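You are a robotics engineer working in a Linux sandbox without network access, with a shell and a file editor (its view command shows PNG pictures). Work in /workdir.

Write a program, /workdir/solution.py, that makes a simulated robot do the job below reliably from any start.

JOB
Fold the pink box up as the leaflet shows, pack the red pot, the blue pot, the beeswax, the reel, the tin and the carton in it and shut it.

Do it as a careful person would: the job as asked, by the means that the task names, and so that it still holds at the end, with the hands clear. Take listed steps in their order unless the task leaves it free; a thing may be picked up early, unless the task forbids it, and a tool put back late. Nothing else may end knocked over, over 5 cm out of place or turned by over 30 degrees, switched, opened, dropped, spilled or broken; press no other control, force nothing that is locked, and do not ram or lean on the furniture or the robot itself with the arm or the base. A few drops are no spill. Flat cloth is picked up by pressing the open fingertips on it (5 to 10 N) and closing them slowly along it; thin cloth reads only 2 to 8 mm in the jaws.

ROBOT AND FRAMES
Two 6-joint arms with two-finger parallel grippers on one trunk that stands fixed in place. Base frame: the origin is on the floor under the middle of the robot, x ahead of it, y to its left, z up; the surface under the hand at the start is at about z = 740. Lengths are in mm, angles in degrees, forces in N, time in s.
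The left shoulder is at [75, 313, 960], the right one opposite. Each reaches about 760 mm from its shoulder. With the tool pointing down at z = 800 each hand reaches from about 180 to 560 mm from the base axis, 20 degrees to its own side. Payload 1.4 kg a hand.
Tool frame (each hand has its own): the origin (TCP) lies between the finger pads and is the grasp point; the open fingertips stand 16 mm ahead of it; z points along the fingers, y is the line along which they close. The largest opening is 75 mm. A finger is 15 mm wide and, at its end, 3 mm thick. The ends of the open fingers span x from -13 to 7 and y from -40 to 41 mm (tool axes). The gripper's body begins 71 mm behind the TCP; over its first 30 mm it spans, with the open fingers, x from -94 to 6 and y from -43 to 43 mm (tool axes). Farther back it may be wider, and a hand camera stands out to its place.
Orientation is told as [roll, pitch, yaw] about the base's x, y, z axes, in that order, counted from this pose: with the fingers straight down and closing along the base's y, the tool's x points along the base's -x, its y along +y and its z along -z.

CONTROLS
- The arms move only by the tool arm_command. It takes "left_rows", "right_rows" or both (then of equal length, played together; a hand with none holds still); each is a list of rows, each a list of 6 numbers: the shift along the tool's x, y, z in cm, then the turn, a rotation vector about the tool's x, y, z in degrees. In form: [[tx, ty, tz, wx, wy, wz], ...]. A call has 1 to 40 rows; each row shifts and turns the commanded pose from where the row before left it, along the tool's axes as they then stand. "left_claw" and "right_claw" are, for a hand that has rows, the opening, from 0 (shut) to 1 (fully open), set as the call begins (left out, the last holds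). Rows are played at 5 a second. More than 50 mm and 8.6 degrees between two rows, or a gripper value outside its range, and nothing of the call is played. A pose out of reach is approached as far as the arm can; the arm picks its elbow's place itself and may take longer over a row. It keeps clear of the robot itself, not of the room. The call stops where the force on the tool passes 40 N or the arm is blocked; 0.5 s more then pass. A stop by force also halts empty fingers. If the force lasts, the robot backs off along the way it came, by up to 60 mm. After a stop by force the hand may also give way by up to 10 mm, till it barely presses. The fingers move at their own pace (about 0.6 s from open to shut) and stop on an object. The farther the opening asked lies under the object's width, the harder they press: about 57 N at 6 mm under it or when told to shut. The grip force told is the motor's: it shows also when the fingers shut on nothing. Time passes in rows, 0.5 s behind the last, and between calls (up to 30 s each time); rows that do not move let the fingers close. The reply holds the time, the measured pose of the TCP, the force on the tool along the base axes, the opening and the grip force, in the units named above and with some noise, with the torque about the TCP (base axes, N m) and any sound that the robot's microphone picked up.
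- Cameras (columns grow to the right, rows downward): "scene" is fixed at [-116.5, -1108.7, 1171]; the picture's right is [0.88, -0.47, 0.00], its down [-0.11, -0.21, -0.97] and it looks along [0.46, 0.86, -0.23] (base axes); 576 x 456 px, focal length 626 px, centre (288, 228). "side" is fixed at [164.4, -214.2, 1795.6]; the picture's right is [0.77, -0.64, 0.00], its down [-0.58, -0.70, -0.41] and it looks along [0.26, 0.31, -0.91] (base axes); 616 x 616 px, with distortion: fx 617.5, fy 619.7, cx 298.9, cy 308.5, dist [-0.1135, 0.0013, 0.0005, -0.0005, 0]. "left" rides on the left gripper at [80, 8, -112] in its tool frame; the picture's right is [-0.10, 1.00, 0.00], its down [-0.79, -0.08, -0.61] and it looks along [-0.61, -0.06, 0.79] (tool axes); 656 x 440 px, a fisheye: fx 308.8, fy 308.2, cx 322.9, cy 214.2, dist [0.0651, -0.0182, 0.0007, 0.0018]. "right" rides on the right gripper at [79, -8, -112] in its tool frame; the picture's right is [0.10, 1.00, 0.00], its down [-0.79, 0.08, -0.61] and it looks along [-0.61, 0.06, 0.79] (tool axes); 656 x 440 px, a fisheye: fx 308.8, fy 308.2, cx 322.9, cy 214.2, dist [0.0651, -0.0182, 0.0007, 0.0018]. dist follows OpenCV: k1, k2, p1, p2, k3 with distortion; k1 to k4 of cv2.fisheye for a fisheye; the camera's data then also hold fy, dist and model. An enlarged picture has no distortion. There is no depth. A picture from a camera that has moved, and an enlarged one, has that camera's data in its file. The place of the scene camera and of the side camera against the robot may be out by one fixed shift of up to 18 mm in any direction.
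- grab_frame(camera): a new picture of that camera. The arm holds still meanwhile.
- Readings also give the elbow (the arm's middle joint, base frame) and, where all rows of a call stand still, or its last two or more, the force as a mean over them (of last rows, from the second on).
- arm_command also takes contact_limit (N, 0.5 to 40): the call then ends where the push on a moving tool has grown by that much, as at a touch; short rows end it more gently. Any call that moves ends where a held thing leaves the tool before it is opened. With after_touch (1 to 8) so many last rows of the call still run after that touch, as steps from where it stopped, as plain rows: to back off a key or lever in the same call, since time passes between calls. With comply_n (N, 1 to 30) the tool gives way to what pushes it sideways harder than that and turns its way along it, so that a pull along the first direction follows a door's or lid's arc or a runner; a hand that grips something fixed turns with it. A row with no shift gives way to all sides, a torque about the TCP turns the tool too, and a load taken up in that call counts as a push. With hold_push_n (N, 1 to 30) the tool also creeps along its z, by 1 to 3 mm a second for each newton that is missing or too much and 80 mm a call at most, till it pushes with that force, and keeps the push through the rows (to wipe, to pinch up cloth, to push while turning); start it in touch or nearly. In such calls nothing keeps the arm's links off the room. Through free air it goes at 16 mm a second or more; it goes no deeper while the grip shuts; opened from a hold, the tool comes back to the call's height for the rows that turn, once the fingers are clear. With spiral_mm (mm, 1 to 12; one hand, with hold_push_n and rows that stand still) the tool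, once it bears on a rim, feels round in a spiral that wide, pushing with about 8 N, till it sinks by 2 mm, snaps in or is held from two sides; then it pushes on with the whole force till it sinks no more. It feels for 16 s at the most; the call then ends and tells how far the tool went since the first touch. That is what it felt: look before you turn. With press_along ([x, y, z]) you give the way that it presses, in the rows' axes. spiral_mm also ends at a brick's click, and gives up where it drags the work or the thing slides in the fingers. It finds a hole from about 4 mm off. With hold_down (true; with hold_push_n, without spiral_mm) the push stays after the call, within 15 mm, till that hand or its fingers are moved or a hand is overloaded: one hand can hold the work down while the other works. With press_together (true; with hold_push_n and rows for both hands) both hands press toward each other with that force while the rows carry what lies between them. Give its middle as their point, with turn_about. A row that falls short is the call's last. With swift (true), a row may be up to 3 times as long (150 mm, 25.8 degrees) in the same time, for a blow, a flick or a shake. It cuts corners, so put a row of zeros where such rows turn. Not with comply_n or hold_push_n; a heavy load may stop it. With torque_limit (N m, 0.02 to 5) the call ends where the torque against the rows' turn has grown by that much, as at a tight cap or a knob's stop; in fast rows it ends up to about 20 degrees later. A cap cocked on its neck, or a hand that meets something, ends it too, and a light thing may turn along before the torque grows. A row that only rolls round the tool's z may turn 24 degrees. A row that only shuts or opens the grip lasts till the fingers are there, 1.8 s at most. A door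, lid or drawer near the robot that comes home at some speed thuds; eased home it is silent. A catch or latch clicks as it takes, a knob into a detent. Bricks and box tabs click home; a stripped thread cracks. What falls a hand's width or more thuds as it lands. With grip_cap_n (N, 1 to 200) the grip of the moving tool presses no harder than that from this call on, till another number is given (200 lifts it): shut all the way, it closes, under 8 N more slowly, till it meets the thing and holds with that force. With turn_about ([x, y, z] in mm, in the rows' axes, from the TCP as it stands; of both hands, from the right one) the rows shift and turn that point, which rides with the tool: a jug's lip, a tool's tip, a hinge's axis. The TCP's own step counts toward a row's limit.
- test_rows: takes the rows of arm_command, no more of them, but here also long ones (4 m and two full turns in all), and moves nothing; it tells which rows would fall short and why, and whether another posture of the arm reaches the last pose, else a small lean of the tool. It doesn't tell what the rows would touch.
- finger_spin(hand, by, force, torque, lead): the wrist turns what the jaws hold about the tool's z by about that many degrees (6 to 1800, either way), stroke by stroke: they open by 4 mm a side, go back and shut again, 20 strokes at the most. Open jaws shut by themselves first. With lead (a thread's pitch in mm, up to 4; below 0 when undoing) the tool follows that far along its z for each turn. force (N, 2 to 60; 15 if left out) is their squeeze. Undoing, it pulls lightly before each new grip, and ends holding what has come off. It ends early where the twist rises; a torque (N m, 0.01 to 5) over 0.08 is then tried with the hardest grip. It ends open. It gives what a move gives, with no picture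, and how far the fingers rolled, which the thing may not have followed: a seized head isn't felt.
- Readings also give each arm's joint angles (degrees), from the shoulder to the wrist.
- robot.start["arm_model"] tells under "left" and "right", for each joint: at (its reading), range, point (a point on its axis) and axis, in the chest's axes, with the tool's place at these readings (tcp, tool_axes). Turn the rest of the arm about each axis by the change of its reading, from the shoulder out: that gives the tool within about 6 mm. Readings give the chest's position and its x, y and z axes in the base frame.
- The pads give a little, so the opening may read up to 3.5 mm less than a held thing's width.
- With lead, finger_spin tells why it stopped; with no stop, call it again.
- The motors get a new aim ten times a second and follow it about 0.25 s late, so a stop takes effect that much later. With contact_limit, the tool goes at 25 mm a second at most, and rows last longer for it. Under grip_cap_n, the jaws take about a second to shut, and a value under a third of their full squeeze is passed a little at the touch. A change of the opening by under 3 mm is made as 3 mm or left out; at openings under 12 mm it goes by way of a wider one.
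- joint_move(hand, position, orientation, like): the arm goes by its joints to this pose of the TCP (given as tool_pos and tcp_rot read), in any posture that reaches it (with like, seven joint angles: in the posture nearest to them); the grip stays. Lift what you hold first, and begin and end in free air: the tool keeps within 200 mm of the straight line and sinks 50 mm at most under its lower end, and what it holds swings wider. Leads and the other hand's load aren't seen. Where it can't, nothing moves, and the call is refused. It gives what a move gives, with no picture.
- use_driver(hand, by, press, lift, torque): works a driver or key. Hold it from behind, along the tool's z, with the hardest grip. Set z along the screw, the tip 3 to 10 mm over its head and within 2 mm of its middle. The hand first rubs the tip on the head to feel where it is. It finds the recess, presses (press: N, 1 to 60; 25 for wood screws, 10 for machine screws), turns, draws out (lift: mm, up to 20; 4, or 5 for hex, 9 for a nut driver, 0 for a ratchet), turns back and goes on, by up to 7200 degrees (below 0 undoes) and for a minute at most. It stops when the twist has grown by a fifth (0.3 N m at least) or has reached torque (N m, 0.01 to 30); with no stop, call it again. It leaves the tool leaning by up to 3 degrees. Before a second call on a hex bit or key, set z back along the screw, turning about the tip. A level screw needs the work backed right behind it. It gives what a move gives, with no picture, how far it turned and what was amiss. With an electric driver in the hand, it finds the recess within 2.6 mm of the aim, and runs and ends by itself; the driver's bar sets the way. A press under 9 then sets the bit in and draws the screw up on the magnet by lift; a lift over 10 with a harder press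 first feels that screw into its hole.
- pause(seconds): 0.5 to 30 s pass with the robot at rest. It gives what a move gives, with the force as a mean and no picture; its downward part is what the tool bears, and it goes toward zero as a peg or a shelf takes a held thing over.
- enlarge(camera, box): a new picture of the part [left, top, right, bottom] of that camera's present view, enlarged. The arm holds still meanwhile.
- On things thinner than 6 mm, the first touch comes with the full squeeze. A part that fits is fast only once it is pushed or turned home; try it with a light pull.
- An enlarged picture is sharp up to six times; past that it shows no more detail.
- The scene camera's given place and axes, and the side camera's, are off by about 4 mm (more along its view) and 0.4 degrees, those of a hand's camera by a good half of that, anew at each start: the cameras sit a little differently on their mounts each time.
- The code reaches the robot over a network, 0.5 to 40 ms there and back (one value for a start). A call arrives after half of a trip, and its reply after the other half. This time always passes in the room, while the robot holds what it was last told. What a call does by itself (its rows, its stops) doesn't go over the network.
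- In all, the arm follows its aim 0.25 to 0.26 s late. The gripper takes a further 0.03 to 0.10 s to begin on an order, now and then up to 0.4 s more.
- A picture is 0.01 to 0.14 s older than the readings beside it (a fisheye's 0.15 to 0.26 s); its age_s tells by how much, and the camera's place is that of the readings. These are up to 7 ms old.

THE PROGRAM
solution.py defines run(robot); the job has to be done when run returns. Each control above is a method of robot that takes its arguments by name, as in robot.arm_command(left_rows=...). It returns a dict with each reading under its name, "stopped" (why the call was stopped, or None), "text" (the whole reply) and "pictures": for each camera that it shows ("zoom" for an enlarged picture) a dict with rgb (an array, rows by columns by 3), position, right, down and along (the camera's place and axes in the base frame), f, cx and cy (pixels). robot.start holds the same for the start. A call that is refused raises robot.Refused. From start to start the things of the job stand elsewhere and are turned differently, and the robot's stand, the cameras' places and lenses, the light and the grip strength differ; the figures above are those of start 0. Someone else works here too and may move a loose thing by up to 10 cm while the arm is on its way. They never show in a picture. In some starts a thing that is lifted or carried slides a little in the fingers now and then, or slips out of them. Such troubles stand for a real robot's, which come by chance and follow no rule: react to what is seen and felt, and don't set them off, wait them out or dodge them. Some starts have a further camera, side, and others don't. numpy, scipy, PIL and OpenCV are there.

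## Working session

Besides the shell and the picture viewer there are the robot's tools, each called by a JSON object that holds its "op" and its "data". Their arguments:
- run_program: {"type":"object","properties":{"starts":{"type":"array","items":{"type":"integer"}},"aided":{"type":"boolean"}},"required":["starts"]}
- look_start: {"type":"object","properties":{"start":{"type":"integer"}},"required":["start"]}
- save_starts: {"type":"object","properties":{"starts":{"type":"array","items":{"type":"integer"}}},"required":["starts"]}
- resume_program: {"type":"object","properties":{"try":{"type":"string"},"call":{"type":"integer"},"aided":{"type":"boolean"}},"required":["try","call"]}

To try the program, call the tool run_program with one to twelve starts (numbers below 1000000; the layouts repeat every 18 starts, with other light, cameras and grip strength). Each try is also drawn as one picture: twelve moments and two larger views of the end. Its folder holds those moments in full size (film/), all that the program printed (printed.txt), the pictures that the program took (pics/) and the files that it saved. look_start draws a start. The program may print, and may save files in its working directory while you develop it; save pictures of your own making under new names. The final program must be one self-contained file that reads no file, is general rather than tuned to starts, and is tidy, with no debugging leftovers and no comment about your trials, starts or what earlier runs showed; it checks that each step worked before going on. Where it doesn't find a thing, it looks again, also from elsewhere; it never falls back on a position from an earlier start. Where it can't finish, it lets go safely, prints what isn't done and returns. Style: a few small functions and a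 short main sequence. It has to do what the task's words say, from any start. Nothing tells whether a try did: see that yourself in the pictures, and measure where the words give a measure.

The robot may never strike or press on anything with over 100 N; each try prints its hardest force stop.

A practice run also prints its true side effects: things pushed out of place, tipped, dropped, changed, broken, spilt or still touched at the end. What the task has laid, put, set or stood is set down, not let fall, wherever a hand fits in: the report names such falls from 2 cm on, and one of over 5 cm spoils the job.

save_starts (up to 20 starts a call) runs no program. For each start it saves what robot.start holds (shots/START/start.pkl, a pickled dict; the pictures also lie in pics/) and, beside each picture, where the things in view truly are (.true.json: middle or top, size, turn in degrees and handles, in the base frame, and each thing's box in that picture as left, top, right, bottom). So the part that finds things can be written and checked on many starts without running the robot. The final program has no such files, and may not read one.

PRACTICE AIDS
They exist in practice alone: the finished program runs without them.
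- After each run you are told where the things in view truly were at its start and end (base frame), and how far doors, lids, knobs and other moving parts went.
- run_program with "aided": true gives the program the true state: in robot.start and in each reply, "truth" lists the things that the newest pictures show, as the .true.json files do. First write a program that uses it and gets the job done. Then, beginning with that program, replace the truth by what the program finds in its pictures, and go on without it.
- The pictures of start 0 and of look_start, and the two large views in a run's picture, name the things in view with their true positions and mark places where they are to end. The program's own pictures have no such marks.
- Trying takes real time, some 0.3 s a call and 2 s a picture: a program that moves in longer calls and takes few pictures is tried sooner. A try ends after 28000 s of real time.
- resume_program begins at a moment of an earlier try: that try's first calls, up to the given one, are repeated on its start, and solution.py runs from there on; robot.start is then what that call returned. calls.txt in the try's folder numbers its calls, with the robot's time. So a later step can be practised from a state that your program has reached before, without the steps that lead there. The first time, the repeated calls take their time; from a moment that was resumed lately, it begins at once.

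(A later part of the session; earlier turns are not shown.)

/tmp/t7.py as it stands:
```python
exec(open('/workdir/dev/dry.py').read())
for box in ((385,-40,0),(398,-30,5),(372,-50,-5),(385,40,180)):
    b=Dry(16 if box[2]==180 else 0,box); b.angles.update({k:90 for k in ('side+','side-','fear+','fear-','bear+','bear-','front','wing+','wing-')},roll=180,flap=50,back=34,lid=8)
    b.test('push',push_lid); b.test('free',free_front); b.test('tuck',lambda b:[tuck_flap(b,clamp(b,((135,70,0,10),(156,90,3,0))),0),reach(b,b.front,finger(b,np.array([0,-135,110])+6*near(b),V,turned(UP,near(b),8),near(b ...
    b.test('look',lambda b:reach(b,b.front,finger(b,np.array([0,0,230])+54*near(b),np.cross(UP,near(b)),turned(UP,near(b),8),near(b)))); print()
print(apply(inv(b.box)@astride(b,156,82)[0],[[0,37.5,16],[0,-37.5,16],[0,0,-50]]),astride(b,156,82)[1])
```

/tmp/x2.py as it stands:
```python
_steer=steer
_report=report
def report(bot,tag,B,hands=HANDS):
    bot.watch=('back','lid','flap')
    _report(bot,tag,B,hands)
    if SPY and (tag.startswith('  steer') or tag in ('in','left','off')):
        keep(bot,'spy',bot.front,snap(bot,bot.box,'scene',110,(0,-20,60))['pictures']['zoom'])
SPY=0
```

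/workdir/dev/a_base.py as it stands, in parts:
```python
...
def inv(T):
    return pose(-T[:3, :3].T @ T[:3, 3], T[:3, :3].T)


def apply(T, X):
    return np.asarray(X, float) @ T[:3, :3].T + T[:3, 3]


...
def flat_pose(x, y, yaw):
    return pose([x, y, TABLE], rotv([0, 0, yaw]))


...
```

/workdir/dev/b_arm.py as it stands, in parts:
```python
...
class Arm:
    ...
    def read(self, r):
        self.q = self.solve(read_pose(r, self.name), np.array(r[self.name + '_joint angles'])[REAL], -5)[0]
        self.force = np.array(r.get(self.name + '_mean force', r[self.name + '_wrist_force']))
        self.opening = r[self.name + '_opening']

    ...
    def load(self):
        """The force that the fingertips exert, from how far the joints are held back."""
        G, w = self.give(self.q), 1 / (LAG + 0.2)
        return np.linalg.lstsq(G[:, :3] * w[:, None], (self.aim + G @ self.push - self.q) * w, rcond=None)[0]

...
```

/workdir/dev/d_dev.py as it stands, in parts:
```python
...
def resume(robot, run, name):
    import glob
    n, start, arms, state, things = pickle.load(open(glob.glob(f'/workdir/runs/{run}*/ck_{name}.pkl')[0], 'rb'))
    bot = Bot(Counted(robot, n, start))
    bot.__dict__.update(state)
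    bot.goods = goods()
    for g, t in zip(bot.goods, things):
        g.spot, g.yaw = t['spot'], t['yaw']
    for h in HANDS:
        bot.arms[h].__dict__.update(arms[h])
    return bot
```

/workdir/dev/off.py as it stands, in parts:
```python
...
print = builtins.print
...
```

```bash
cd /workdir; ls runs | tail -8; ls runs/079_start1 | tr '\n' ' '; grep -n "CHECKPOINT packed" runs/079_start1/log.txt; awk '/CHECKPOINT packed/{f=1} f' runs/079_start1/log.txt | cut -c1-220 | head -70; cat /tmp/ov.py; cat km.py
```

```text
075_start0
076_start0
077_start0
078_start0
079_start1
079_start16
079_start2
079_start8
calls.txt ck_bears.pkl ck_cleared.pkl ck_done.pkl ck_edges.pkl ck_fears.pkl ck_found.pkl ck_gathered.pkl ck_laid.pkl ck_open.pkl ck_packed.pkl ck_raised.pkl ck_sides.pkl ck_tray.pkl ck_wings.pkl film film.png k001_cal.pkl k002_cal.pkl k003_cal.pkl k004_cal.pkl k005_cal.pkl k006_cal.pkl k007_cal.pkl k008_cal.pkl k009_cal.pkl k010_cal.pkl k011_cal.pkl k012_cal.pkl k013_survey.pkl k014_survey.pkl k015_item.pkl k016_cal.pkl k017_cal.pkl k018_cal.pkl k019_cal.pkl k020_cal.pkl k021_cal.pkl k022_cal.pkl k023_cal.pkl k024_cal.pkl k025_cal.pkl k026_cal.pkl k027_cal.pkl k028_cal.pkl k029_cal.pkl k030_cal.pkl k031_cal.pkl k032_cal.pkl k033_cal.pkl k034_cal.pkl k035_cal.pkl k036_cal.pkl k037_cal.pkl k038_cal.pkl k039_cal.pkl k040_cal.pkl k041_cal.pkl k042_cal.pkl k043_cal.pkl k044_cal.pkl k045_cal.pkl k046_look.pkl k047_look.pkl k048_look.pkl k049_look.pkl k050_look.pkl k051_look.pkl k052_look.pkl k053_look.pkl k054_look.pkl k055_look.pkl k056_look.pkl k057_look.pkl k058_look.pkl k059_look.pkl k060_look.pkl k061_look.pkl k062_look.pkl k063_look.pkl k064_look.pkl k065_look.pkl k066_look.pkl k067_look.pkl k068_look.pkl k069_look.pkl k070_look.pkl k071_look.pkl k072_look.pkl k073_look.pkl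 k074_look.pkl k075_look.pkl k076_look.pkl k077_look.pkl k078_look.pkl k079_item.pkl k080_item.pkl k081_item.pkl k082_item.pkl k083_look.pkl k084_item.pkl k085_look.pkl k086_item.pkl k087_look.pkl k088_item.pkl k089_look.pkl k090_item.pkl k091_look.pkl k092_item.pkl k093_look.pkl k094_item.pkl k095_look.pkl k096_look.pkl k097_look.pkl k098_look.pkl k099_look.pkl k100_look.pkl log.txt pics printed.txt solution.py 319:CHECKPOINT packed 635 t=1231
CHECKPOINT packed 635 t=1231
gripped r (-0,-80,24) d(-0,-1,-3) e(-2,2,-3) F(1,1,-7) o9 | [380, -40, 741, -8] 
upright l (-1,58,119) d(-1,2,2) e(-11,4,-1) F(2,-4,0) o0 r (-0,-80,24) d(-0,-1,-3) e(-2,3,-3) F(1,1,-9) o9 | [380, -40, 741, -8] 
clamp l (-3,81,73) d(-3,-0,-0) e(-10,6,-4) F(0,-1,-2) o75 r (1,-87,28) d(1,-2,-2) e(-4,4,-2) F(2,1,-1) o0 | [379, -42, 741, -8] back=90.6 lid=21.5
clamp l (-4,76,68) d(-4,3,1) e(-11,9,-2) F(0,-3,-2) o75 r (1,-87,29) d(1,-2,-1) e(-4,4,-2) F(2,2,-0) o0 | [379, -42, 741, -8] lid=26.0
clamp l (-3,64,67) d(-3,2,0) e(-11,4,-0) F(2,-3,1) o75 r (1,-87,29) d(1,-2,-1) e(-3,4,-2) F(0,2,-1) o0 | [379, -42, 741, -8] lid=43.0
clamp l (-2,50,68) d(-2,-4,4) e(-25,1,-6) F(1,-3,0) o75 r (2,-85,29) d(2,0,-1) e(-2,3,-2) F(2,3,0) o0 | [380, -40, 741, -8] lid=54.4
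clamp l (-2,47,64) d(-2,-4,4) e(-23,6,-6) F(3,-3,-2) o75 r (1,-85,29) d(2,1,-1) e(-2,3,-2) F(2,4,-0) o0 | [380, -40, 741, -8] lid=62.2
  steer 2 l (-2,46,60) d(-2,0,1) e(-4,4,0) F(1,-2,-2) o75 r (-3,-93,28) d(-3,-2,-2) e(-1,7,1) F(-2,-1,2) o0 | [380, -40, 741, -8] lid=66.1
  steer 2 l (-2,46,60) d(-2,-0,-0) e(-2,4,1) F(2,-1,-2) o75 r (1,-87,107) d(1,0,1) e(2,-5,-2) F(1,0,-1) o0 | [380, -41, 741, -8] 
  steer 2 l (-1,45,58) d(-1,-1,-1) e(-1,5,1) F(-0,-2,-1) o75 r (-1,-85,93) d(-1,-1,-0) e(-0,-1,1) F(0,1,-2) o0 | [380, -41, 741, -8] flap=51.3 lid=69.4
  steer 2 l (-1,47,57) d(-1,-0,-2) e(3,2,-1) F(3,-1,0) o75 r (-1,-81,84) d(-1,-1,-1) e(-3,-1,2) F(0,2,-1) o0 | [380, -41, 741, -8] flap=60.4 lid=72.6
  steer 0 l (-1,47,57) d(-1,1,-1) e(1,1,2) F(0,-3,1) o75 r (-1,-77,80) d(-1,-1,1) e(-3,-2,2) F(-1,3,-2) o0 | [380, -41, 741, -8] back=86.1 flap=70.5 lid=76.6
  steer 2 l (-0,47,56) d(-0,3,-2) e(11,-1,1) F(3,-4,2) o75 r (-1,-72,74) d(-1,-0,0) e(-3,2,-1) F(0,4,-2) o0 | [381, -38, 741, -8] bear+=89.2 bear-=89.3 flap=80.8 lid=79.0
  steer 2 l (0,47,57) d(0,6,0) e(7,2,3) F(2,-8,-1) o75 r (-1,-72,67) d(-1,-3,-1) e(-5,6,-5) F(-1,9,-4) o0 | [382, -35, 741, -8] flap=83.8
  steer 2 l (1,42,58) d(1,4,3) e(3,2,1) F(1,-13,-5) o75 r (1,-74,63) d(1,-5,-0) e(-9,0,-6) F(-0,15,-9) o0 | [382, -33, 741, -9] back=90.5 flap=90.3 lid=73.9
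  steer 2 l (-2,29,58) d(-2,-10,4) e(-12,-1,0) F(5,-6,-5) o75 r (-0,-63,54) d(-0,7,-1) e(17,-4,7) F(-2,2,1) o0 | [378, -49, 741, -8] flap=133.8 inner=95.2 top=83.9
  steer 2 l (5,43,52) d(5,-9,0) e(-18,-14,-5) F(2,-1,-3) o75 r (-4,-72,48) d(-4,0,1) e(6,9,3) F(-1,0,1) o0 | [381, -56, 741, -10] back=86.5 flap=109.3 lid=83.7
  steer 2 l (3,57,49) d(3,5,-1) e(8,-3,4) F(1,-1,-5) o75 r (3,-84,64) d(3,-2,4) e(-6,-10,-2) F(1,1,-1) o0 | [382, -45, 741, -10] flap=90.0 lid=88.4
left l (3,57,49) d(3,5,-1) e(9,-3,4) F(1,-1,-4) o75 r (2,-151,116) d(2,-1,1) e(-0,-0,3) F(1,-0,2) o0 | [382, -45, 741, -10] 
   look 96 t=1303 wrong=0.107 (382,-48,-10) (382,-45,741,-10,0) lid=83.9/88 flap=61.6/90
clamp l (-4,49,57) d(-4,-2,-3) e(-9,5,-3) F(1,-3,1) o75 r (2,-82,32) d(2,3,2) e(7,2,-0) F(1,4,0) o0 | [382, -43, 742, -10] back=90.1 flap=93.9 lid=85.1
  steer 2 l (-0,47,59) d(-1,1,-1) e(-3,1,-0) F(2,-1,0) o75 r (1,-91,31) d(1,0,1) e(3,2,2) F(1,0,0) o0 | [383, -47, 741, -10] back=85.2 flap=75.4 lid=73.4
  steer 2 l (0,46,60) d(0,-0,-0) e(-2,-1,-1) F(0,-2,-0) o75 r (-3,-86,96) d(-3,-1,-4) e(-3,8,0) F(-2,-0,1) o0 | [383, -48, 741, -10] 
  steer 1 l (0,45,60) d(-0,-1,1) e(-6,-0,-0) F(1,-1,-0) o75 r (1,-83,94) d(1,1,1) e(1,-4,2) F(0,0,-1) o0 | [383, -48, 741, -10] 
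  steer 2 l (-0,43,59) d(-0,-3,1) e(-5,1,-3) F(3,-1,-0) o75 r (1,-79,85) d(1,1,-0) e(2,-4,1) F(-1,0,-2) o0 | [382, -52, 741, -10] flap=81.4
  steer 2 l (-0,47,59) d(-0,-2,1) e(-1,1,2) F(1,-0,0) o75 r (-1,-75,80) d(-1,1,1) e(2,-1,0) F(-0,1,-2) o0 | [382, -51, 741, -10] flap=88.0
  steer 2 l (-1,47,59) d(-1,1,1) e(-1,2,1) F(4,-2,-1) o75 r (-1,-68,74) d(-1,2,1) e(5,3,1) F(2,2,-0) o0 | [383, -47, 741, -10] flap=100.8
  steer 2 l (0,45,58) d(0,1,2) e(-1,-0,-1) F(2,-3,-2) o75 r (1,-65,69) d(1,2,1) e(1,-2,1) F(0,3,-2) o0 | [384, -46, 741, -10] flap=111.4
  steer 0 l (1,44,57) d(0,1,1) e(-0,-2,-3) F(5,-4,-2) o75 r (1,-66,63) d(1,1,1) e(0,1,0) F(-0,2,0) o0 | [384, -46, 741, -10] flap=113.3 lid=79.2
  steer 0 l (1,43,55) d(1,1,1) e(1,-6,-7) F(4,-4,-3) o75 r (1,-67,55) d(1,1,0) e(0,-3,3) F(-1,1,-1) o0 | [384, -46, 741, -10] lid=82.0
  steer 0 l (1,43,53) d(1,1,1) e(-0,-6,-9) F(3,-3,-1) o75 r (1,-69,48) d(2,1,1) e(0,-4,2) F(-1,1,-1) o0 | [384, -46, 741, -10] flap=111.1 lid=84.4
  steer 2 l (1,47,50) d(1,6,0) e(12,-0,0) F(2,-2,-3) o75 r (0,-85,59) d(0,-3,-1) e(-6,-2,-2) F(0,0,0) o0 | [384, -46, 741, -10] flap=90.2 lid=88.2
left l (1,47,50) d(1,6,0) e(12,-0,0) F(1,-2,-3) o75 r (-0,-151,116) d(-0,-1,1) e(0,-1,3) F(0,-1,1) o0 | [384, -46, 741, -10] 
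   look 97 t=1343 wrong=0.129 (380,-48,-11) (384,-46,741,-10,0) lid=83.8/88 flap=64.9/90
clamp l (-3,49,57) d(-3,-2,-3) e(-11,4,-3) F(2,-3,0) o75 r (1,-83,31) d(1,3,1) e(7,2,-0) F(2,3,1) o0 | [385, -44, 742, -10] back=90.3 flap=94.5 lid=84.1
  steer 1 l (-1,47,59) d(-1,1,-1) e(-3,1,-0) F(1,-1,0) o75 r (1,-91,30) d(1,-0,-0) e(3,-0,3) F(1,-1,-1) o0 | [386, -47, 741, -11] back=85.3 flap=75.3 lid=73.5
  steer 2 l (-0,47,59) d(-0,1,-1) e(-2,0,-0) F(1,-1,0) o75 r (-1,-86,97) d(-1,-1,-3) e(-1,6,-2) F(-0,1,0) o0 | [386, -47, 741, -11] 
  steer 1 l (-1,44,59) d(-1,-1,0) e(-7,0,-3) F(1,-2,-0) o75 r (1,-84,93) d(1,0,0) e(-0,-4,-0) F(2,1,-1) o0 | [386, -48, 741, -11] 
  steer 2 l (-1,43,60) d(-1,-3,1) e(-7,3,-1) F(3,-0,-2) o75 r (0,-79,86) d(1,1,1) e(-0,-5,1) F(-1,0,-1) o0 | [385, -52, 741, -11] flap=78.6
  steer 2 l (0,47,58) d(0,-2,0) e(-1,-1,-0) F(2,-2,-0) o75 r (0,-75,78) d(0,0,-1) e(-0,-0,0) F(-1,-1,-1) o0 | [385, -50, 741, -11] flap=88.3 lid=75.5
  steer 0 l (0,47,59) d(0,-0,1) e(-2,0,0) F(4,-2,-0) o75 r (-1,-67,74) d(-1,0,1) e(3,6,1) F(0,3,-1) o0 | [386, -48, 741, -11] flap=102.7
  steer 2 l (1,45,58) d(1,0,2) e(3,-2,-1) F(3,-3,-2) o75 r (0,-63,69) d(0,2,1) e(4,2,1) F(2,2,-0) o0 | [386, -47, 741, -10] flap=116.6
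  steer 2 l (1,44,57) d(1,0,1) e(-2,-1,-1) F(3,-3,-1) o75 r (0,-63,63) d(0,2,1) e(4,-2,1) F(-1,1,-1) o0 | [387, -47, 741, -10] lid=79.0
  steer 0 l (1,43,55) d(1,0,1) e(-4,-5,-5) F(6,-4,-3) o75 r (1,-65,55) d(1,1,1) e(1,-7,4) F(-0,0,-0) o0 | [387, -47, 741, -10] flap=116.0 lid=81.8
  steer 1 l (2,42,53) d(1,-0,1) e(-0,-6,-7) F(2,-2,-1) o75 r (1,-68,46) d(1,0,-1) e(0,-9,3) F(-0,1,-0) o0 | [387, -47, 741, -10] flap=112.6 lid=85.0
  steer 2 l (1,47,50) d(1,5,0) e(9,-0,0) F(-1,-0,-3) o75 r (-1,-86,59) d(-1,-4,-1) e(-7,1,-3) F(-2,1,1) o0 | [386, -48, 741, -10] flap=90.0 lid=88.3
left l (1,47,50) d(1,5,-0) e(10,-0,0) F(2,-2,-3) o75 r (-0,-150,115) d(-0,-0,-0) e(-2,-2,2) F(-0,-1,1) o0 | [386, -48, 741, -10] 
   look 98 t=1382 wrong=0.078 (390,-47,-11) (386,-48,741,-10,0) lid=83.5/88 flap=56.3/90
clamp l (-4,49,58) d(-4,-2,-2) e(-12,6,-5) F(1,-3,2) o75 r (1,-83,30) d(1,3,0) e(5,1,-1) F(1,2,0) o0 | [388, -42, 742, -10] back=90.5 flap=94.5 lid=84.3
  steer 1 l (-0,47,59) d(-0,1,-1) e(-3,-0,-2) F(2,-2,-0) o75 r (0,-91,29) d(0,0,-1) e(2,2,1) F(-0,-1,0) o0 | [389, -46, 741, -11] back=85.1 flap=75.3 lid=73.4
  steer 1 l (0,46,60) d(0,0,-0) e(-3,-1,-2) F(2,-2,1) o75 r (-1,-86,99) d(-1,-1,-1) e(-3,2,-3) F(-0,1,-0) o0 | [389, -46, 741, -11] 
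  steer 0 l (-0,45,60) d(-0,-1,1) e(-9,1,-1) F(5,-2,-0) o75 r (-1,-84,92) d(-0,-1,-1) e(-2,-1,-1) F(-1,0,-1) o0 | [389, -47, 741, -11] 
  steer 2 l (-0,43,60) d(-0,-3,1) e(-5,1,-2) F(1,-1,-1) o75 r (-1,-80,84) d(-1,1,-1) e(-1,-1,0) F(0,1,-0) o0 | [389, -49, 741, -11] flap=79.0
  steer 2 l (-0,45,58) d(-0,-3,-0) e(-2,-0,-1) F(-1,0,-0) o75 r (-1,-75,77) d(-1,1,-2) e(-1,-0,0) F(1,1,-1) o0 | [389, -49, 741, -11] flap=90.9 lid=75.9
  steer 1 l (-0,46,59) d(-0,-1,1) e(-2,1,-2) F(3,-2,-1) o75 r (-1,-69,74) d(-1,1,1) e(4,1,0) F(3,2,-1) o0 | [389, -47, 741, -11] flap=99.7
  steer 1 l (0,45,58) d(0,-0,2) e(-1,-1,-3) F(3,-2,0) o75 r (-1,-66,69) d(-1,1,1) e(7,4,0) F(2,2,-0) o0 | [389, -46, 741, -11] flap=110.4 lid=77.3
  steer 2 l (1,44,57) d(1,0,2) e(2,-3,-3) F(2,-3,-1) o75 r (-0,-65,64) d(-0,2,1) e(4,2,0) F(1,2,-2) o0 | [390, -45, 741, -11] flap=112.1
  steer 0 l (0,43,55) d(0,0,1) e(-6,-4,2) F(3,-3,-2) o75 r (0,-67,56) d(0,1,1) e(2,-1,3) F(0,1,-1) o0 | [390, -45, 741, -11] lid=81.5
  steer 2 l (0,42,53) d(0,0,1) e(-5,-1,2) F(4,-2,-2) o75 r (1,-69,47) d(1,1,0) e(1,-6,3) F(-1,1,-2) o0 | [390, -45, 741, -10] flap=109.5 lid=84.6
  steer 2 l (1,47,50) d(1,5,0) e(12,0,3) F(2,-2,-4) o75 r (-1,-86,58) d(-1,-4,-2) e(-8,1,-1) F(1,-0,1) o0 | [390, -45, 741, -10] flap=90.0 lid=88.3
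left l (1,47,50) d(1,6,0) e(13,0,3) F(3,-3,-4) o75 r (-1,-151,115) d(-1,-1,-0) e(0,0,1) F(2,0,2) o0 | [390, -45, 741, -10] 
   look 99 t=1422 wrong=0.067 (390,-47,-11) (390,-45,741,-10,0) lid=86.0/88 flap=109.0/90
push 7 l (0,47,52) d(0,1,7) e(-30,6,-0) F(3,-5,-9) o75 | [390, -45, 741, -10] back=90.5 lid=84.9
push 11 l (-0,46,51) d(-0,0,6) e(-30,8,1) F(0,-5,-14) o75 | [390, -45, 741, -10] 
off l (-2,199,143) d(-2,3,2) e(-5,3,-1) F(-5,1,0) o75 | [389, -46, 741, -10] 
   look 100 t=1437 wrong=0.068 (393,-50,-11) (389,-46,741,-10,0) back=83.8/91 lid=91.5/86
CHECKPOINT done 788 t=1437
exec(open('/workdir/dev/off.py').read())
from PIL import Image
# ov.py run idx... : refit kept looks and draw the model's pink border
ims=[]
for a in sys.argv[1:]:
    run,sel=a.split(':')
    for i in sel.split(','):
        k=pickle.load(open(glob.glob(f'/workdir/runs/{run}*/k{int(i):03d}_*.pkl')[0],'rb'))
        view=View(k['pic']); C=inv(k['box'])@k['C']
        for sp in k.get('hulls',[]): view.hide(apply(inv(k['C']),sp))
        C,ang,wrong=rough_fit(view,C,k['angles'],[g.split() for g in k['groups']])
        print(run,i,round(wrong,3),{n:round(ang[n]) for n in k['names']},'was',{n:round(k['angles'][n]) for n in k['names']})
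        m=render(view.pic,C,ang); im=k['pic']['rgb'].copy()
        p=pink(im.astype(np.float32))
        im[(m>0)&~p&(view.dark==0)]=(0,90,255)
        im[cv2.morphologyEx(m,cv2.MORPH_GRADIENT,np.ones((2,2),np.uint8))>0]=(0,255,0)
        ims+=[k['pic']['rgb'],im]
rows=[np.hstack(ims[i:i+2]) for i in range(0,len(ims),2)]
Image.fromarray(np.vstack(rows)).save('/workdir/pics/m1.png')
import sys,glob,pickle,numpy as np
from PIL import Image
fs=[]
for a in sys.argv[2:]:
    run,sel=a.split(':')
    for k in sel.split(','):
        fs+=sorted(glob.glob(f'/workdir/runs/{run}*/k{int(k):03d}_*.pkl' if k.isdigit() else f'/workdir/runs/{run}*/k*_{k}.pkl'))
w=int(sys.argv[1]); ims=[Image.fromarray(pickle.load(open(f,'rb'))['pic']['rgb']) for f in fs]; ims=[i.resize((w,int(i.height*w/i.width))) for i in ims]
c=min(len(ims),1650//w); h=max(i.height for i in ims)
W=Image.new('RGB',(w*c,h*((len(ims)+c-1)//c)))
for k,i in enumerate(ims): W.paste(i,(w*(k%c),h*(k//c)))
W.save('/workdir/pics/m1.png'); print([f.split('/')[-1][:-4] for f in fs])
```

```bash
cd /workdir; python3 /tmp/ov.py 079_start1/:96,98,100; sed -i 's#runs/{run}\*/k#runs/{run}*/k#' /tmp/ov.py; tail -5 runs/079_start1/calls.txt | cut -c1-200; cat runs/079_start1/printed.txt | tail -20 | cut -c1-300; awk '/CHECKPOINT packed/{f=1} f' runs/078_start0/log.txt | cut -c1-200 | head; cat runs/078_start0/log.txt | cut -c1-200 | head -40
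```

```text
784 1427.3 s arm_command
785 1432.0 s arm_command
786 1434.6 s arm_command
787 1436.7 s arm_command
788 1436.8 s grab_frame
gripped r (0,-79,25) d(0,-1,-2) e(-2,0,-0) F(-2,-0,-9) o9 | [397, -33, 741, 2] back=33.5
upright l (0,56,116) d(0,-1,-1) e(-2,0,-3) F(2,-4,-1) o0 r (0,-79,25) d(0,-1,-2) e(-2,0,-0) F(-2,-1,-9) o9 | [397, -33, 741, 2] back=90.6 flap=49.3 lid=20.6
clamp l (-3,77,75) d(-3,-4,2) e(-7,2,-5) F(-0,-1,-3) o75 r (-2,-88,30) d(-2,-2,-0) e(-1,1,-2) F(-1,2,-1) o0 | [396, -37, 741, 2] back=90.6 lid=23.4
clamp l (-4,73,68) d(-3,-0,1) e(-7,7,-5) F(3,-2,-3) o75 r (-2,-87,30) d(-2,-2,-0) e(-1,2,-2) F(-0,1,-0) o0 | [396, -37, 741, 2] back=90.6 lid=28.8
clamp l (-3,62,63) d(-3,-0,-3) e(-1,7,-3) F(0,-2,0) o75 r (-2,-87,30) d(-2,-2,-0) e(-2,3,-2) F(1,3,-1) o0 | [396, -37, 741, 2] back=90.6 lid=47.0
clamp l (-2,49,66) d(-2,-4,2) e(-9,-1,-8) F(2,-4,-1) o75 r (-3,-85,30) d(-3,1,0) e(0,4,0) F(-2,3,-0) o0 | [397, -35, 741, 1] back=90.6 lid=55.8
clamp l (-2,46,62) d(-1,-5,2) e(-10,4,-6) F(2,-3,-2) o75 r (-3,-85,30) d(-3,1,-0) e(-1,4,0) F(1,3,0) o0 | [397, -35, 741, 1] back=90.6 flap=49.1 lid=63.6
  steer 1 l (-1,46,61) d(-1,-0,1) e(-3,6,-3) F(0,-3,-2) o75 r (-1,-92,30) d(-1,-1,-0) e(-3,4,2) F(4,0,0) o0 | [397, -35, 741, 1] back=90.6 flap=49.1 lid=64.6
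  steer 2 l (-1,46,60) d(-1,-0,0) e(-0,5,-2) F(1,-2,-2) o75 r (0,-87,100) d(0,-1,-3) e(-1,3,-1) F(-2,1,-0) o0 | [397, -35, 741, 1] back=90.5 flap=53.4 lid=65.4
  steer 0 l (-2,45,59) d(-1,-0,-0) e(-5,5,-1) F(2,-3,-2) o75 r (-0,-84,93) d(-0,0,0) e(-0,-2,-2) F(-0,2,-3) o0 | [397, -35, 741, 1] back=90.5 flap=62.8 lid=66.4
  steer 0 l (-2,45,58) d(-1,-1,-0) e(-3,5,-2) F(2,-4,-1) o75 r (-0,-80,85) d(-0,-0,-0) e(-2,-2,-1) F(-1,2,-2) o0 | [397, -35, 741, 1] back=90.5 flap=74.2 lid=68.2
  steer 2 l (-1,45,56) d(-1,-0,-2) e(4,2,-2) F(2,-4,-2) o75 r (-2,-75,78) d(-2,1,-1) e(-1,2,-0) F(3,3,-1) o0 | [397, -35, 741, 1] back=89.8 flap=87.4 lid=72.0
  steer 2 l (-1,46,55) d(-1,1,-2) e(4,2,2) F(3,-5,-0) o75 r (1,-72,75) d(1,-0,1) e(2,-2,1) F(0,4,-1) o0 | [397, -35, 741, 1] back=87.2 flap=87.4 lid=77.6
  steer 2 l (-1,47,54) d(-0,3,-2) e(10,2,1) F(2,-6,1) o75 r (3,-68,69) d(3,1,1) e(4,-8,-1) F(-3,4,-1) o0 | [397, -33, 741, 1] back=86.1 bear+=89.3 bear-=89.3 flap=96.6 lid=80.0
  steer 2 l (-1,43,54) d(-1,3,-1) e(8,3,-1) F(1,-6,1) o75 r (1,-69,62) d(1,-0,-1) e(-3,-1,-1) F(-0,4,-2) o0 | [396, -33, 742, 1] back=86.4 flap=103.4 lid=82.2
  steer 1 l (-1,40,53) d(-1,0,-0) e(-0,3,1) F(3,-7,2) o75 r (0,-70,55) d(0,1,-0) e(-4,-1,3) F(0,3,-2) o0 | [396, -35, 742, 0] back=86.6 flap=111.2 lid=84.6
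  steer 2 l (0,39,53) d(1,-3,1) e(-4,1,2) F(-2,-3,-0) o75 r (-0,-72,47) d(-0,1,-0) e(-4,1,2) F(0,3,-1) o0 | [396, -39, 743, 0] back=86.9 flap=111.4 lid=87.3
  steer 2 l (3,42,52) d(3,-3,2) e(-6,-4,8) F(1,-1,-0) o75 r (1,-82,60) d(1,-0,-1) e(-6,2,3) F(-0,1,2) o0 | [396, -41, 741, -1] back=86.7 flap=91.3 lid=84.9
left l (3,42,52) d(3,-3,2) e(-6,-4,8) F(1,-2,-1) o75 r (0,-149,117) d(0,1,2) e(-1,0,1) F(0,-0,1) o0 | [396, -41, 741, -1] back=86.7 lid=84.9
   look 1 t=1156 wrong=0.053 (393,-38,-0) (396,-41,741,-1,0) lid=85.0/85 flap=106.0/91
push 7 l (3,44,42) d(3,-3,-3) e(-16,0,3) F(2,-4,-5) o75 | [396, -41, 741, -1] back=90.1 bear+=92.9 lid=92.4
push 11 l (3,43,41) d(3,-4,-4) e(-14,2,3) F(2,-5,-10) o75 | [396, -41, 741, -1] back=90.6 lid=91.9
off l (3,190,131) d(0,-2,0) e(-2,1,-2) F(-4,1,0) o75 | [396, -41, 741, -1] back=88.0 bear+=90.2 flap=85.4 lid=94.4
   look 2 t=1169 wrong=0.083 (394,-37,-1) (396,-41,741,-1,0) back=90.2/88 lid=88.3/94
CHECKPOINT done 647 t=1169Traceback (most recent call last):
  File "/tmp/ov.py", line 8, in <module>
    k=pickle.load(open(glob.glob(f'/workdir/runs/{run}*/k{int(i):03d}_*.pkl')[0],'rb'))
                       ~~~~~~~~~~~~~~~~~~~~~~~~~~~~~~~~~~~~~~~~~~~~~~~~~~~~~~^^^
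IndexError: list index out of range
```

```bash
cd /workdir; sed -i "s#glob.glob(f'/workdir/runs/{run}\*/k{int(i):03d}_\*.pkl')\[0\]#sorted(glob.glob(f'/workdir/runs/{run}*/k{int(i):03d}_*.pkl'),key=len)[0]#" /tmp/ov.py
sed -i "s#glob.glob(f'/workdir/runs/{run}\*/ck_{name}.pkl')\[0\]#sorted(glob.glob(f'/workdir/runs/{run}*/ck_{name}.pkl'), key=len)[0]#" dev/d_dev.py
sed -i "s#fs+=sorted(glob.glob(f'/workdir/runs/{run}\*/k{int(k):03d}_\*.pkl' if k.isdigit() else f'/workdir/runs/{run}\*/k\*_{k}.pkl'))#R=sorted(glob.glob(f'/workdir/runs/{run}*'),key=len)[0]; fs+=sorted(glob.glob(f'{R}/k{int(k):03d}_*.pkl' if k.isdigit() else f'{R}/k*_{k}.pkl'))#" km.py
cp /tmp/ov.py /workdir/ov.py; cp /tmp/t4.py /tmp/t6.py /tmp/t7.py /tmp/x2.py /workdir/ 2>/dev/null
python3 /tmp/ov.py 079_start1:96,98,100
```

```text
079_start1 96 0.107 {'lid': 85, 'flap': 64} was {'lid': 84, 'flap': 88}
079_start1 98 0.078 {'lid': 83, 'flap': 58} was {'lid': 84, 'flap': 88}
079_start1 100 0.068 {'back': 91, 'lid': 86} was {'back': 88, 'lid': 93}
```

View /workdir/pics/m1.png

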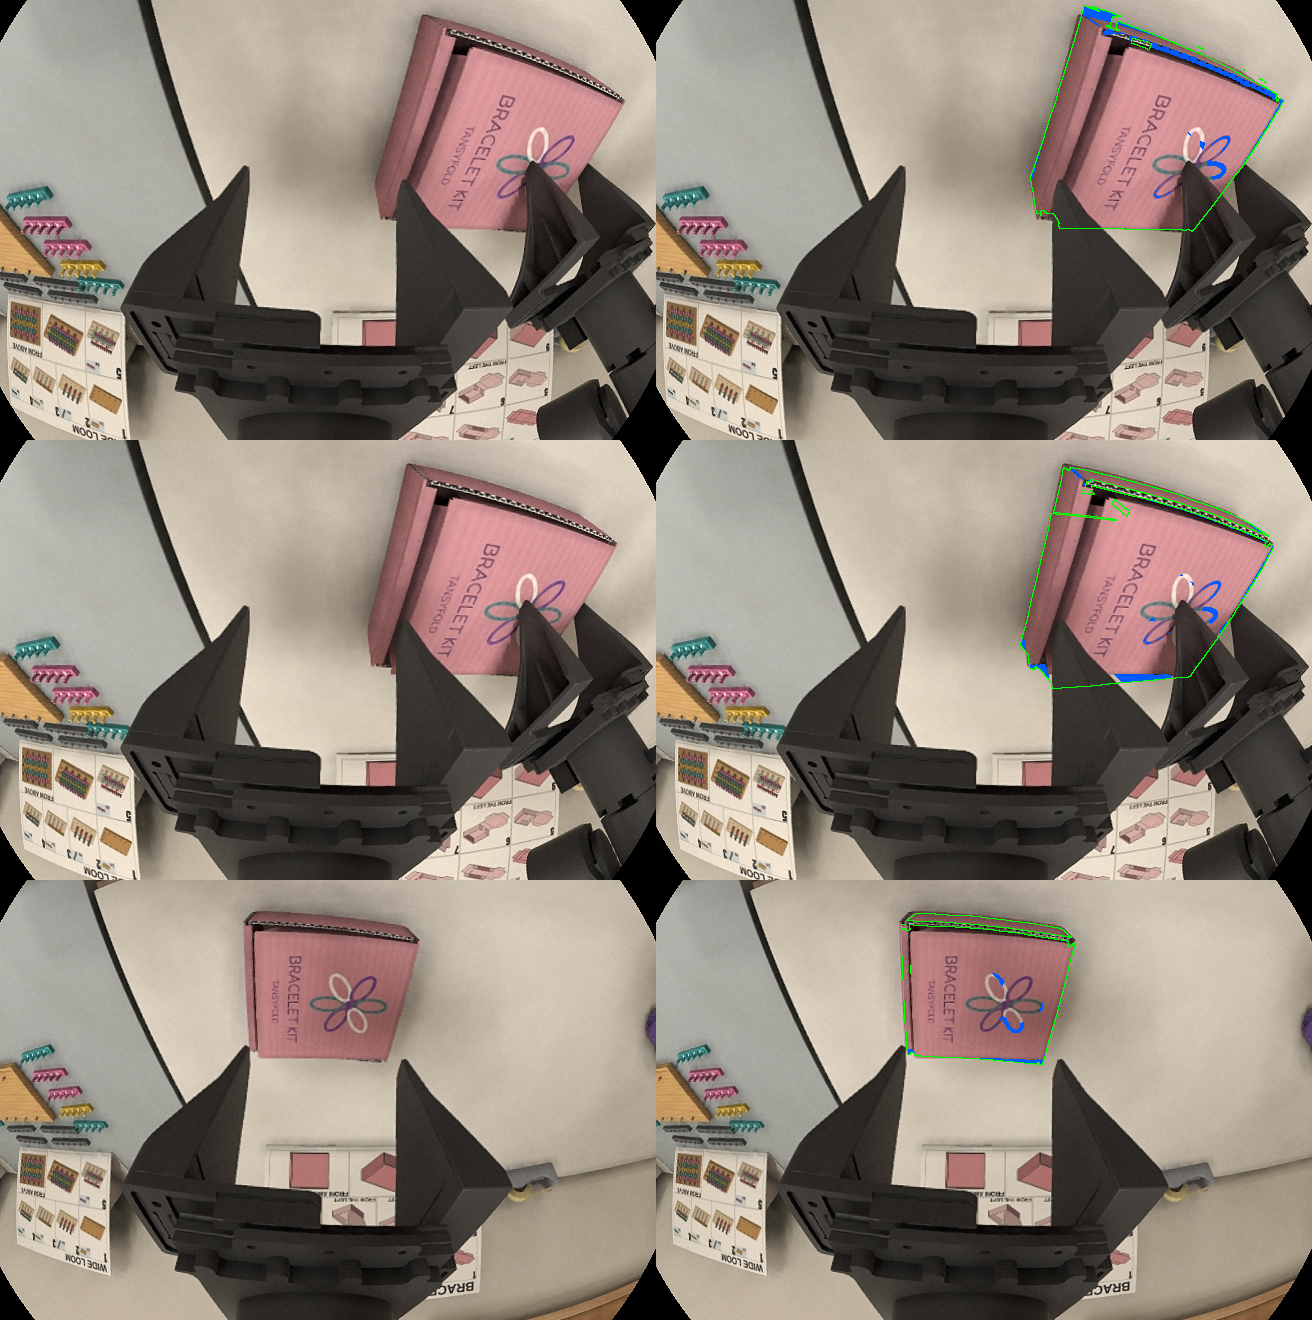

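```bash
cd /workdir; cat > /tmp/q.py <<'E'
exec(open('/workdir/dev/off.py').read())
for run,idx in (('079_start1',[95,96,97,100]),):
  for i in idx:
    k=pickle.load(open(glob.glob(f'/workdir/runs/{run}/k{i:03d}_*.pkl')[0],'rb'))
    t={x['name']:x for x in k['truth']}
    b=t['pink box']; B=flat_pose(*b['centre'][:2],b['yaw'])
    print(i,b['centre'],b['yaw'])
    for n in ('red pot','blue pot','beeswax','reel','tin','carton'):
        if n in t: print('   ',n,apply(inv(B),t[n]['centre']).round(1),t[n]['yaw']-b['yaw'],t[n].get('tilt'))
E
python3 /tmp/q.py; ls runs/079_start1/film | head -20; cat dev/off.py
```

```text
95 [380.0, -39.0, 741.0] -8.0
    red pot [27.  45.2 14. ] -154.0 0
    blue pot [-27.5  44.6  14. ] 158.0 0
    beeswax [-31.1  -1.3  12. ] 181.0 0
    reel [25.  -5.6 13. ] 83.0 0
    tin [ 39.3 -50.   12. ] -124.0 0
    carton [-28.2 -43.4  13. ] -1.0 0
96 [382.0, -45.0, 741.0] -10.0
    red pot [26.7 44.3 14. ] -153.0 0
    blue pot [-28.8  42.6  14. ] 159.0 0
    beeswax [-31.9  -3.6  12. ] 181.0 0
    reel [ 25.4 -11.8  13. ] 84.0 0
    tin [ 40.1 -54.9  13. ] -123.0 0
    carton [-28.  -42.5  13. ] 6.0 0
97 [384.0, -46.0, 741.0] -10.0
    red pot [26.7 44.3 14. ] -153.0 0
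    blue pot [-28.   43.8  14. ] 158.0 0
    beeswax [-31.9  -3.6  12. ] 180.0 0
    reel [ 24.4 -11.9  13. ] 83.0 0
    tin [ 39.2 -55.   12. ] -123.0 0
    carton [-29.  -42.7  13. ] 5.0 0
100 [389.0, -46.0, 741.0] -10.0
    red pot [27.5 45.5 14. ] -153.0 0
    blue pot [-28.   43.8  14. ] 158.0 0
    beeswax [-31.5  -5.6  12. ] 180.0 0
    reel [ 24.8 -13.9  13. ] 83.0 0
    tin [ 39.2 -55.   12. ] -122.0 0
    carton [-29.3 -46.8  13. ] 5.0 0
00_0s.png
01_50s.png
02_88s.png
03_153s.png
04_213s.png
05_342s.png
06_473s.png
07_692s.png
08_812s.png
09_1004s.png
10_1175s.png
11_1437s.png
import pickle, json, sys, glob, builtins, os
os.chdir('/tmp')
exec(open('/workdir/solution.py').read())
print = builtins.print
def start(n): return pickle.load(open(f'/workdir/shots/{n}/start.pkl','rb'))
def things(n):
    out={}
    for f in glob.glob(f'/workdir/shots/{n}/pics/*.true.json'):
        d=json.load(open(f))
        for t in (d if isinstance(d,list) else d.get('things',d)): out.setdefault(t['name'],t)
    return out
def kept(run,tag=''):
    return [dict(pickle.load(open(f,'rb')),file=f) for f in sorted(glob.glob(f'/workdir/runs/{run}/k[0-9]*{tag}.pkl'))]
def offbot(s):
    class R: start=s
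    return Bot(R)
def hand_points(w=0):
    P=[]
    for s in (1,-1):
        for x,t,z in ((5.5,1.7,16),(-5.5,1.7,16),(6,5,0),(-15,5,0),(6,6.5,-10),(-26,6.5,-10),(6,15,-34),(-48,15,-34),(6,24,-52),(-94,10,-55)):
            P.append((x,s*(w/2+t),z))
        P+=[(x,s*43,z) for x in (8,-94,-45) for z in (-71,-88)]
    P+=[(-44+29*np.cos(a),29*np.sin(a),z) for a in np.arange(8)*np.pi/4 for z in (-110,-150,-195)]
    P+=[(88+a,b,-118+c) for a in (-16,16) for b in (-22,22) for c in (-16,16)]
    return np.array(P,float)
def body(arm,q,w=0):
    """points with radii"""
    T,p,x=arm.chain(q)
    H=apply(T,hand_points(w))
    S=[(p[2]+t*(p[3]-p[2]),32) for t in np.linspace(0,1,7)]+[(p[4],35),(p[3],38)]
    return np.vstack([np.c_[H,np.zeros(len(H))],[[*a,r] for a,r in S]])
def plate_gap(S):
    d=np.c_[S[:,0]-170, np.abs(S[:,1])-425, np.maximum(S[:,2]-885,0*S[:,2]-1e3)]
    out=np.linalg.norm(np.maximum(d,0),axis=1)+np.minimum(d.max(1),0)
    return (out-S[:,3]).min()
```

```bash
cd /workdir; for r in 079_start1 079_start2; do echo "== $r"; grep -E "look|stop|CHECK|FAILED|pinched|calibrated|took|down " runs/$r/log.txt | sed -E 's/ e\([^)]*\)//; s/wrong=//' | cut -c1-150 | awk '/CHECKPOINT packed/{exit} {print}' | grep -v "^took\|^down" ; done
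```

```text
== 079_start1
calibrated 12 1.6 [386.39 -38.43] -15.5 (385.0, -34.0, 741.0, -15.0, 0)
CHECKPOINT found 20 t=30
CHECKPOINT cleared 31 t=52
calibrated 10 1.7 [381.1  -36.02] -6.7 (380.0, -32.0, 742.0, -6.0, 0)
calibrated 10 2.4 [380.51 -36.7 ] -4.6 (379.0, -32.0, 741.0, -4.0, 0)
calibrated 10 1.7 [381.3  -37.83] -3.4 (380.0, -33.0, 741.0, -3.0, 0)
CHECKPOINT laid 107 t=171
   look 46 t=189 0.014 (383,-39,-4) (380,-34,741,-3,0) side+=-0.1/0 side-=-0.2/0 fear+=0.1/0 fear-=-0.3/0
   look 47 t=213 0.013 (383,-40,-4) (380,-34,741,-3,0) side+=9.5/10 side-=-0.2/0 fear+=0.1/0 fear-=-0.4/0
   look 48 t=236 0.013 (383,-40,-4) (380,-34,741,-3,0) side+=27.1/25 side-=0.0/0 fear+=-1.2/-0 fear-=-0.4/0
   look 49 t=257 0.016 (382,-40,-4) (379,-34,741,-3,0) side+=83.1/83 side-=-0.1/0 fear+=-11.0/-11 fear-=-0.2/0
   look 50 t=274 0.018 (382,-41,-4) (379,-34,741,-3,0) side+=87.0/87 side-=-0.1/0 fear+=-14.7/-15 fear-=-0.2/0
   look 51 t=292 0.015 (382,-40,-4) (379,-35,741,-3,0) side+=88.1/88 side-=-0.2/0 fear+=-16.5/-17 fear-=-0.3/0
   look 52 t=316 0.022 (382,-40,-4) (379,-35,741,-4,0) side+=88.1/88 side-=13.8/14 fear+=-16.5/-17 fear-=-0.3/0
   look 53 t=337 0.020 (381,-41,-3) (380,-35,741,-3,0) side+=88.1/88 side-=90.1/90 fear+=-16.4/-16 fear-=-39.1/-39
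CHECKPOINT sides 198 t=345
   look 54 t=361 0.019 (382,-39,-3) (380,-35,741,-3,0) side+=88.1/88 side-=89.9/90 fear+=-16.4/-16 fear-=-39.0/-39
pinched fear+ -16 -16 145 r (90,-119,29) d(0,-1,-3) F(1,1,-1) o2 | [380, -35, 742, -3] 
pinched fear- -39 -39 61 r (-105,-114,30) d(-2,-3,-2) F(-0,-0,-2) o2 | [380, -35, 741, -3] fear-=-38.4
   look 55 t=395 0.020 (383,-41,-4) (380,-36,741,-3,0) side+=87.6/88 side-=90.1/90 fear+=72.8/72 fear-=19.4/19
pinched fear- 19 19 145 r (-63,-120,29) d(-0,-2,-3) F(-0,0,-2) o2 | [380, -36, 741, -3] fear-=18.8
   look 56 t=431 0.016 (381,-40,-3) (380,-36,741,-3,0) side+=86.6/86 side-=89.4/90 fear+=92.6/92 fear-=72.9/72
   look 57 t=443 0.015 (381,-40,-3) (380,-36,741,-3,0) side+=86.3/86 side-=86.8/88 fear+=92.5/92 fear-=92.6/92
CHECKPOINT fears 241 t=456
   look 58 t=467 0.012 (381,-41,-4) (379,-36,741,-3,0) side+=86.2/86 side-=86.5/87 bear+=-13.1/-13 bear-=-39.6/-39
pinched bear+ -13 -13 145 l (88,118,29) d(0,-1,-2) F(-1,-0,-2) o2 | [379, -36, 742, -3] 
pinched bear- -40 -40 60 l (-107,115,29) d(-2,4,-2) F(0,-1,-1) o2 | [379, -36, 742, -3] 
   look 59 t=502 0.011 (382,-39,-3) (379,-35,742,-3,0) side+=85.8/86 side-=85.7/87 bear+=73.3/72 bear-=18.8/19
pinched bear- 19 19 145 l (-65,119,32) d(0,2,-1) F(0,-0,-2) o2 | [379, -35, 741, -3] bear-=18.3
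   look 60 t=537 0.015 (380,-41,-3) (379,-35,741,-3,0) side+=86.1/86 side-=84.3/87 bear+=92.1/92 bear-=72.5/73
   look 61 t=550 0.013 (382,-39,-3) (379,-35,742,-3,0) side+=86.0/86 side-=86.4/87 bear+=92.3/92 bear-=92.3/92
CHECKPOINT bears 283 t=562
   look 62 t=573 0.011 (381,-38,-3) (379,-35,741,-3,0) front=-0.1/0 roll=1.3/1
   stop:  [('right hand out of reach, approached as far as the arm can', 'row 4 (row 4: the arm would meet the other arm; short by 4.0 mm and 2.0 degr
   look 63 t=597 0.011 (378,-41,-3) (379,-35,741,-3,0) front=-1.6/-0 roll=9.8/9
   look 64 t=615 0.012 (380,-38,-3) (379,-35,741,-3,0) front=29.0/30 roll=16.2/14
   look 65 t=634 0.013 (380,-38,-3) (379,-36,741,-3,0) front=39.6/41 roll=16.3/14
CHECKPOINT raised 319 t=634
   stop:  [('right hand out of reach, approached as far as the arm can', 'row 8 (row 8: the arm would meet the other arm; short by 4.0 mm and 0.0 degr
   look 66 t=678 0.052 (381,-37,-4) (379,-36,741,-3,0) front=89.1/90 roll=95.5/179
CHECKPOINT raised 343 t=678
   stop:  [('right hand out of reach, approached as far as the arm can', 'row 7 (row 7: the arm would meet the other arm; short by 3.0 mm and 0.0 degr
   look 67 t=722 0.016 (382,-39,-4) (378,-37,741,-3,0) front=89.5/90 roll=181.3/179
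CHECKPOINT tray 370 t=733
   look 68 t=747 0.022 (379,-40,-4) (378,-36,741,-3,0) wing+=1.2/0 wing-=2.4/0
   look 69 t=770 0.020 (382,-38,-3) (378,-36,742,-3,0) wing+=7.8/5 wing-=2.4/0
   look 70 t=793 0.019 (381,-37,-3) (378,-36,742,-3,0) wing+=22.4/19 wing-=2.4/0
   look 71 t=810 0.024 (383,-37,-2) (380,-35,742,-2,0) wing+=95.2/95 wing-=2.1/0
   stop: stopped in row 6 (left hand): the held thing left the tool; the comman []
   look 72 t=840 0.021 (380,-37,-2) (380,-34,742,-2,0) wing+=95.2/95 wing-=12.9/10
   look 73 t=857 0.023 (381,-36,-2) (380,-34,742,-2,0) wing+=95.4/95 wing-=12.0/16
   look 74 t=875 0.031 (378,-38,-9) (374,-36,742,-9,0) wing+=96.7/95 wing-=19.8/25
   look 75 t=894 0.019 (378,-37,-10) (373,-35,742,-10,0) wing+=96.2/95 wing-=98.2/98
CHECKPOINT wings 468 t=894
   look 76 t=925 0.018 (375,-39,-10) (372,-35,742,-10,0) flap=11.8/15
   look 77 t=952 0.015 (375,-38,-10) (372,-34,742,-10,0) flap=27.0/28
   look 78 t=962 0.016 (374,-38,-10) (372,-34,742,-10,0) flap=43.0/44
CHECKPOINT edges 507 t=974
CHECKPOINT gathered 550 t=1066
   look 83 t=1103 0.020 (374,-41,-10) (373,-37,741,-10,0) back=34.3/0 lid=5.5/17
CHECKPOINT open 563 t=1103
   look 85 t=1123 0.018 (377,-43,-10) (375,-37,741,-10,0) back=16.0/34 lid=23.0/17
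   look 87 t=1142 0.020 (377,-42,-11) (375,-37,741,-10,0) back=35.1/34 lid=3.7/17
   look 89 t=1163 0.022 (380,-42,-10) (377,-37,741,-10,0) back=31.3/34 lid=7.4/17
   look 91 t=1186 0.023 (379,-40,-10) (378,-37,741,-10,0) back=33.2/34 lid=4.6/17
   look 93 t=1208 0.025 (382,-43,-9) (380,-39,741,-8,0) back=30.5/34 lid=8.8/17
   look 95 t=1231 0.033 (382,-43,-8) (380,-39,741,-8,0) back=32.1/34 lid=5.7/17
== 079_start2
calibrated 12 1.8 [447.53 -47.51] -13.1 (446.0, -51.0, 741.0, -13.0, 0)
CHECKPOINT found 20 t=29
CHECKPOINT cleared 20 t=29
calibrated 10 2.1 [397.15 -39.18] -5.4 (396.0, -42.0, 741.0, -5.0, 0)
calibrated 10 1.7 [393.05 -36.68] -2.7 (391.0, -40.0, 741.0, -3.0, 0)
CHECKPOINT laid 67 t=109
   look 35 t=126 0.015 (395,-38,-3) (391,-40,741,-3,0) side+=-0.2/0 side-=0.3/0 fear+=0.0/0 fear-=-0.4/0
   look 36 t=149 0.013 (395,-38,-3) (391,-40,741,-3,0) side+=13.9/14 side-=0.3/0 fear+=-0.2/0 fear-=-0.4/0
   look 37 t=170 0.016 (395,-38,-3) (391,-40,741,-3,0) side+=83.2/83 side-=0.4/0 fear+=-11.1/-11 fear-=-0.6/0
   look 38 t=187 0.018 (395,-39,-3) (391,-40,741,-3,0) side+=87.3/87 side-=0.4/0 fear+=-18.1/-18 fear-=-0.4/0
   look 39 t=211 0.014 (395,-38,-3) (391,-41,741,-3,0) side+=87.2/87 side-=14.7/14 fear+=-18.0/-18 fear-=-0.9/0
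   look 40 t=232 0.020 (397,-39,-2) (393,-41,741,-2,0) side+=87.4/87 side-=90.2/90 fear+=-18.1/-18 fear-=-39.1/-39
CHECKPOINT sides 135 t=240
   look 41 t=256 0.021 (395,-37,-2) (393,-41,741,-2,0) side+=87.3/87 side-=90.0/90 fear+=-18.1/-18 fear-=-39.3/-39
pinched fear+ -18 -18 145 r (91,-116,28) d(-0,2,-3) F(0,1,-1) o2 | [393, -41, 741, -2] 
pinched fear- -39 -39 61 r (-106,-114,30) d(-3,-3,-2) F(0,-0,-2) o2 | [393, -41, 741, -2] fear-=-38.9
   look 42 t=290 0.019 (396,-39,-3) (393,-41,741,-2,0) side+=87.3/88 side-=90.1/90 fear+=72.5/72 fear-=19.5/19
pinched fear- 19 19 145 r (-64,-118,30) d(-2,-0,-2) F(0,1,-2) o2 | [392, -41, 742, -2] fear-=19.0
   look 43 t=326 0.018 (395,-37,-2) (392,-42,741,-2,0) side+=85.2/85 side-=89.7/90 fear+=92.1/91 fear-=72.8/73
   look 44 t=338 0.017 (395,-38,-2) (392,-42,741,-2,0) side+=85.0/85 side-=86.8/87 fear+=92.0/91 fear-=92.0/92
CHECKPOINT fears 178 t=349
   look 45 t=361 0.011 (395,-39,-3) (392,-42,742,-2,0) side+=84.9/85 side-=86.6/87 bear+=-15.9/-16 bear-=-39.8/-39
pinched bear+ -16 -16 -2 l (89,116,30) d(-1,-2,-1) F(2,-1,-1) o2 | [392, -41, 742, -2] 
pinched bear- -40 -40 60 l (-107,114,28) d(-2,4,-3) F(1,-1,-1) o2 | [392, -41, 742, -2] 
   look 46 t=396 0.011 (396,-37,-2) (392,-41,742,-2,0) side+=84.7/85 side-=86.0/87 bear+=-14.1/-14 bear-=19.1/19
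pinched bear+ -14 -14 -1 l (88,117,30) d(-1,-2,-1) F(-0,-0,-1) o2 | [392, -41, 742, -2] bear+=-13.7
pinched bear- 19 19 145 l (-65,117,30) d(-0,-1,-2) F(-0,0,-1) o2 | [392, -41, 742, -2] bear-=19.3
   look 47 t=433 0.011 (394,-39,-3) (392,-41,742,-2,0) side+=84.7/85 side-=85.4/86 bear+=-12.7/-13 bear-=73.1/73
pinched bear+ -13 -13 0 l (86,118,27) d(-2,-1,-4) F(4,-2,-1) o2 | [391, -41, 742, -2] 
   look 48 t=466 0.012 (395,-37,-2) (391,-41,742,-2,0) side+=84.0/85 side-=87.6/88 bear+=-12.6/-13 bear-=92.3/92
pinched bear+ -13 -13 1 l (87,116,29) d(-2,-3,-2) F(1,-1,-1) o2 | [391, -41, 741, -2] 
   look 49 t=490 0.010 (393,-39,-2) (391,-41,742,-2,0) side+=83.6/85 side-=87.6/88 bear+=-12.3/-12 bear-=92.4/92
pinched bear+ -12 -12 1 l (89,116,32) d(-0,-3,1) F(-1,-1,-2) o2 | [391, -41, 742, -2] 
   look 50 t=514 0.011 (394,-38,-2) (391,-40,742,-2,0) side+=83.2/85 side-=87.6/88 bear+=-12.0/-12 bear-=92.5/92
pinched bear+ -12 -12 1 l (89,116,29) d(1,-3,-2) F(-2,0,-3) o2 | [391, -40, 741, -2] 
FAILED the ears do not stay turned in
```

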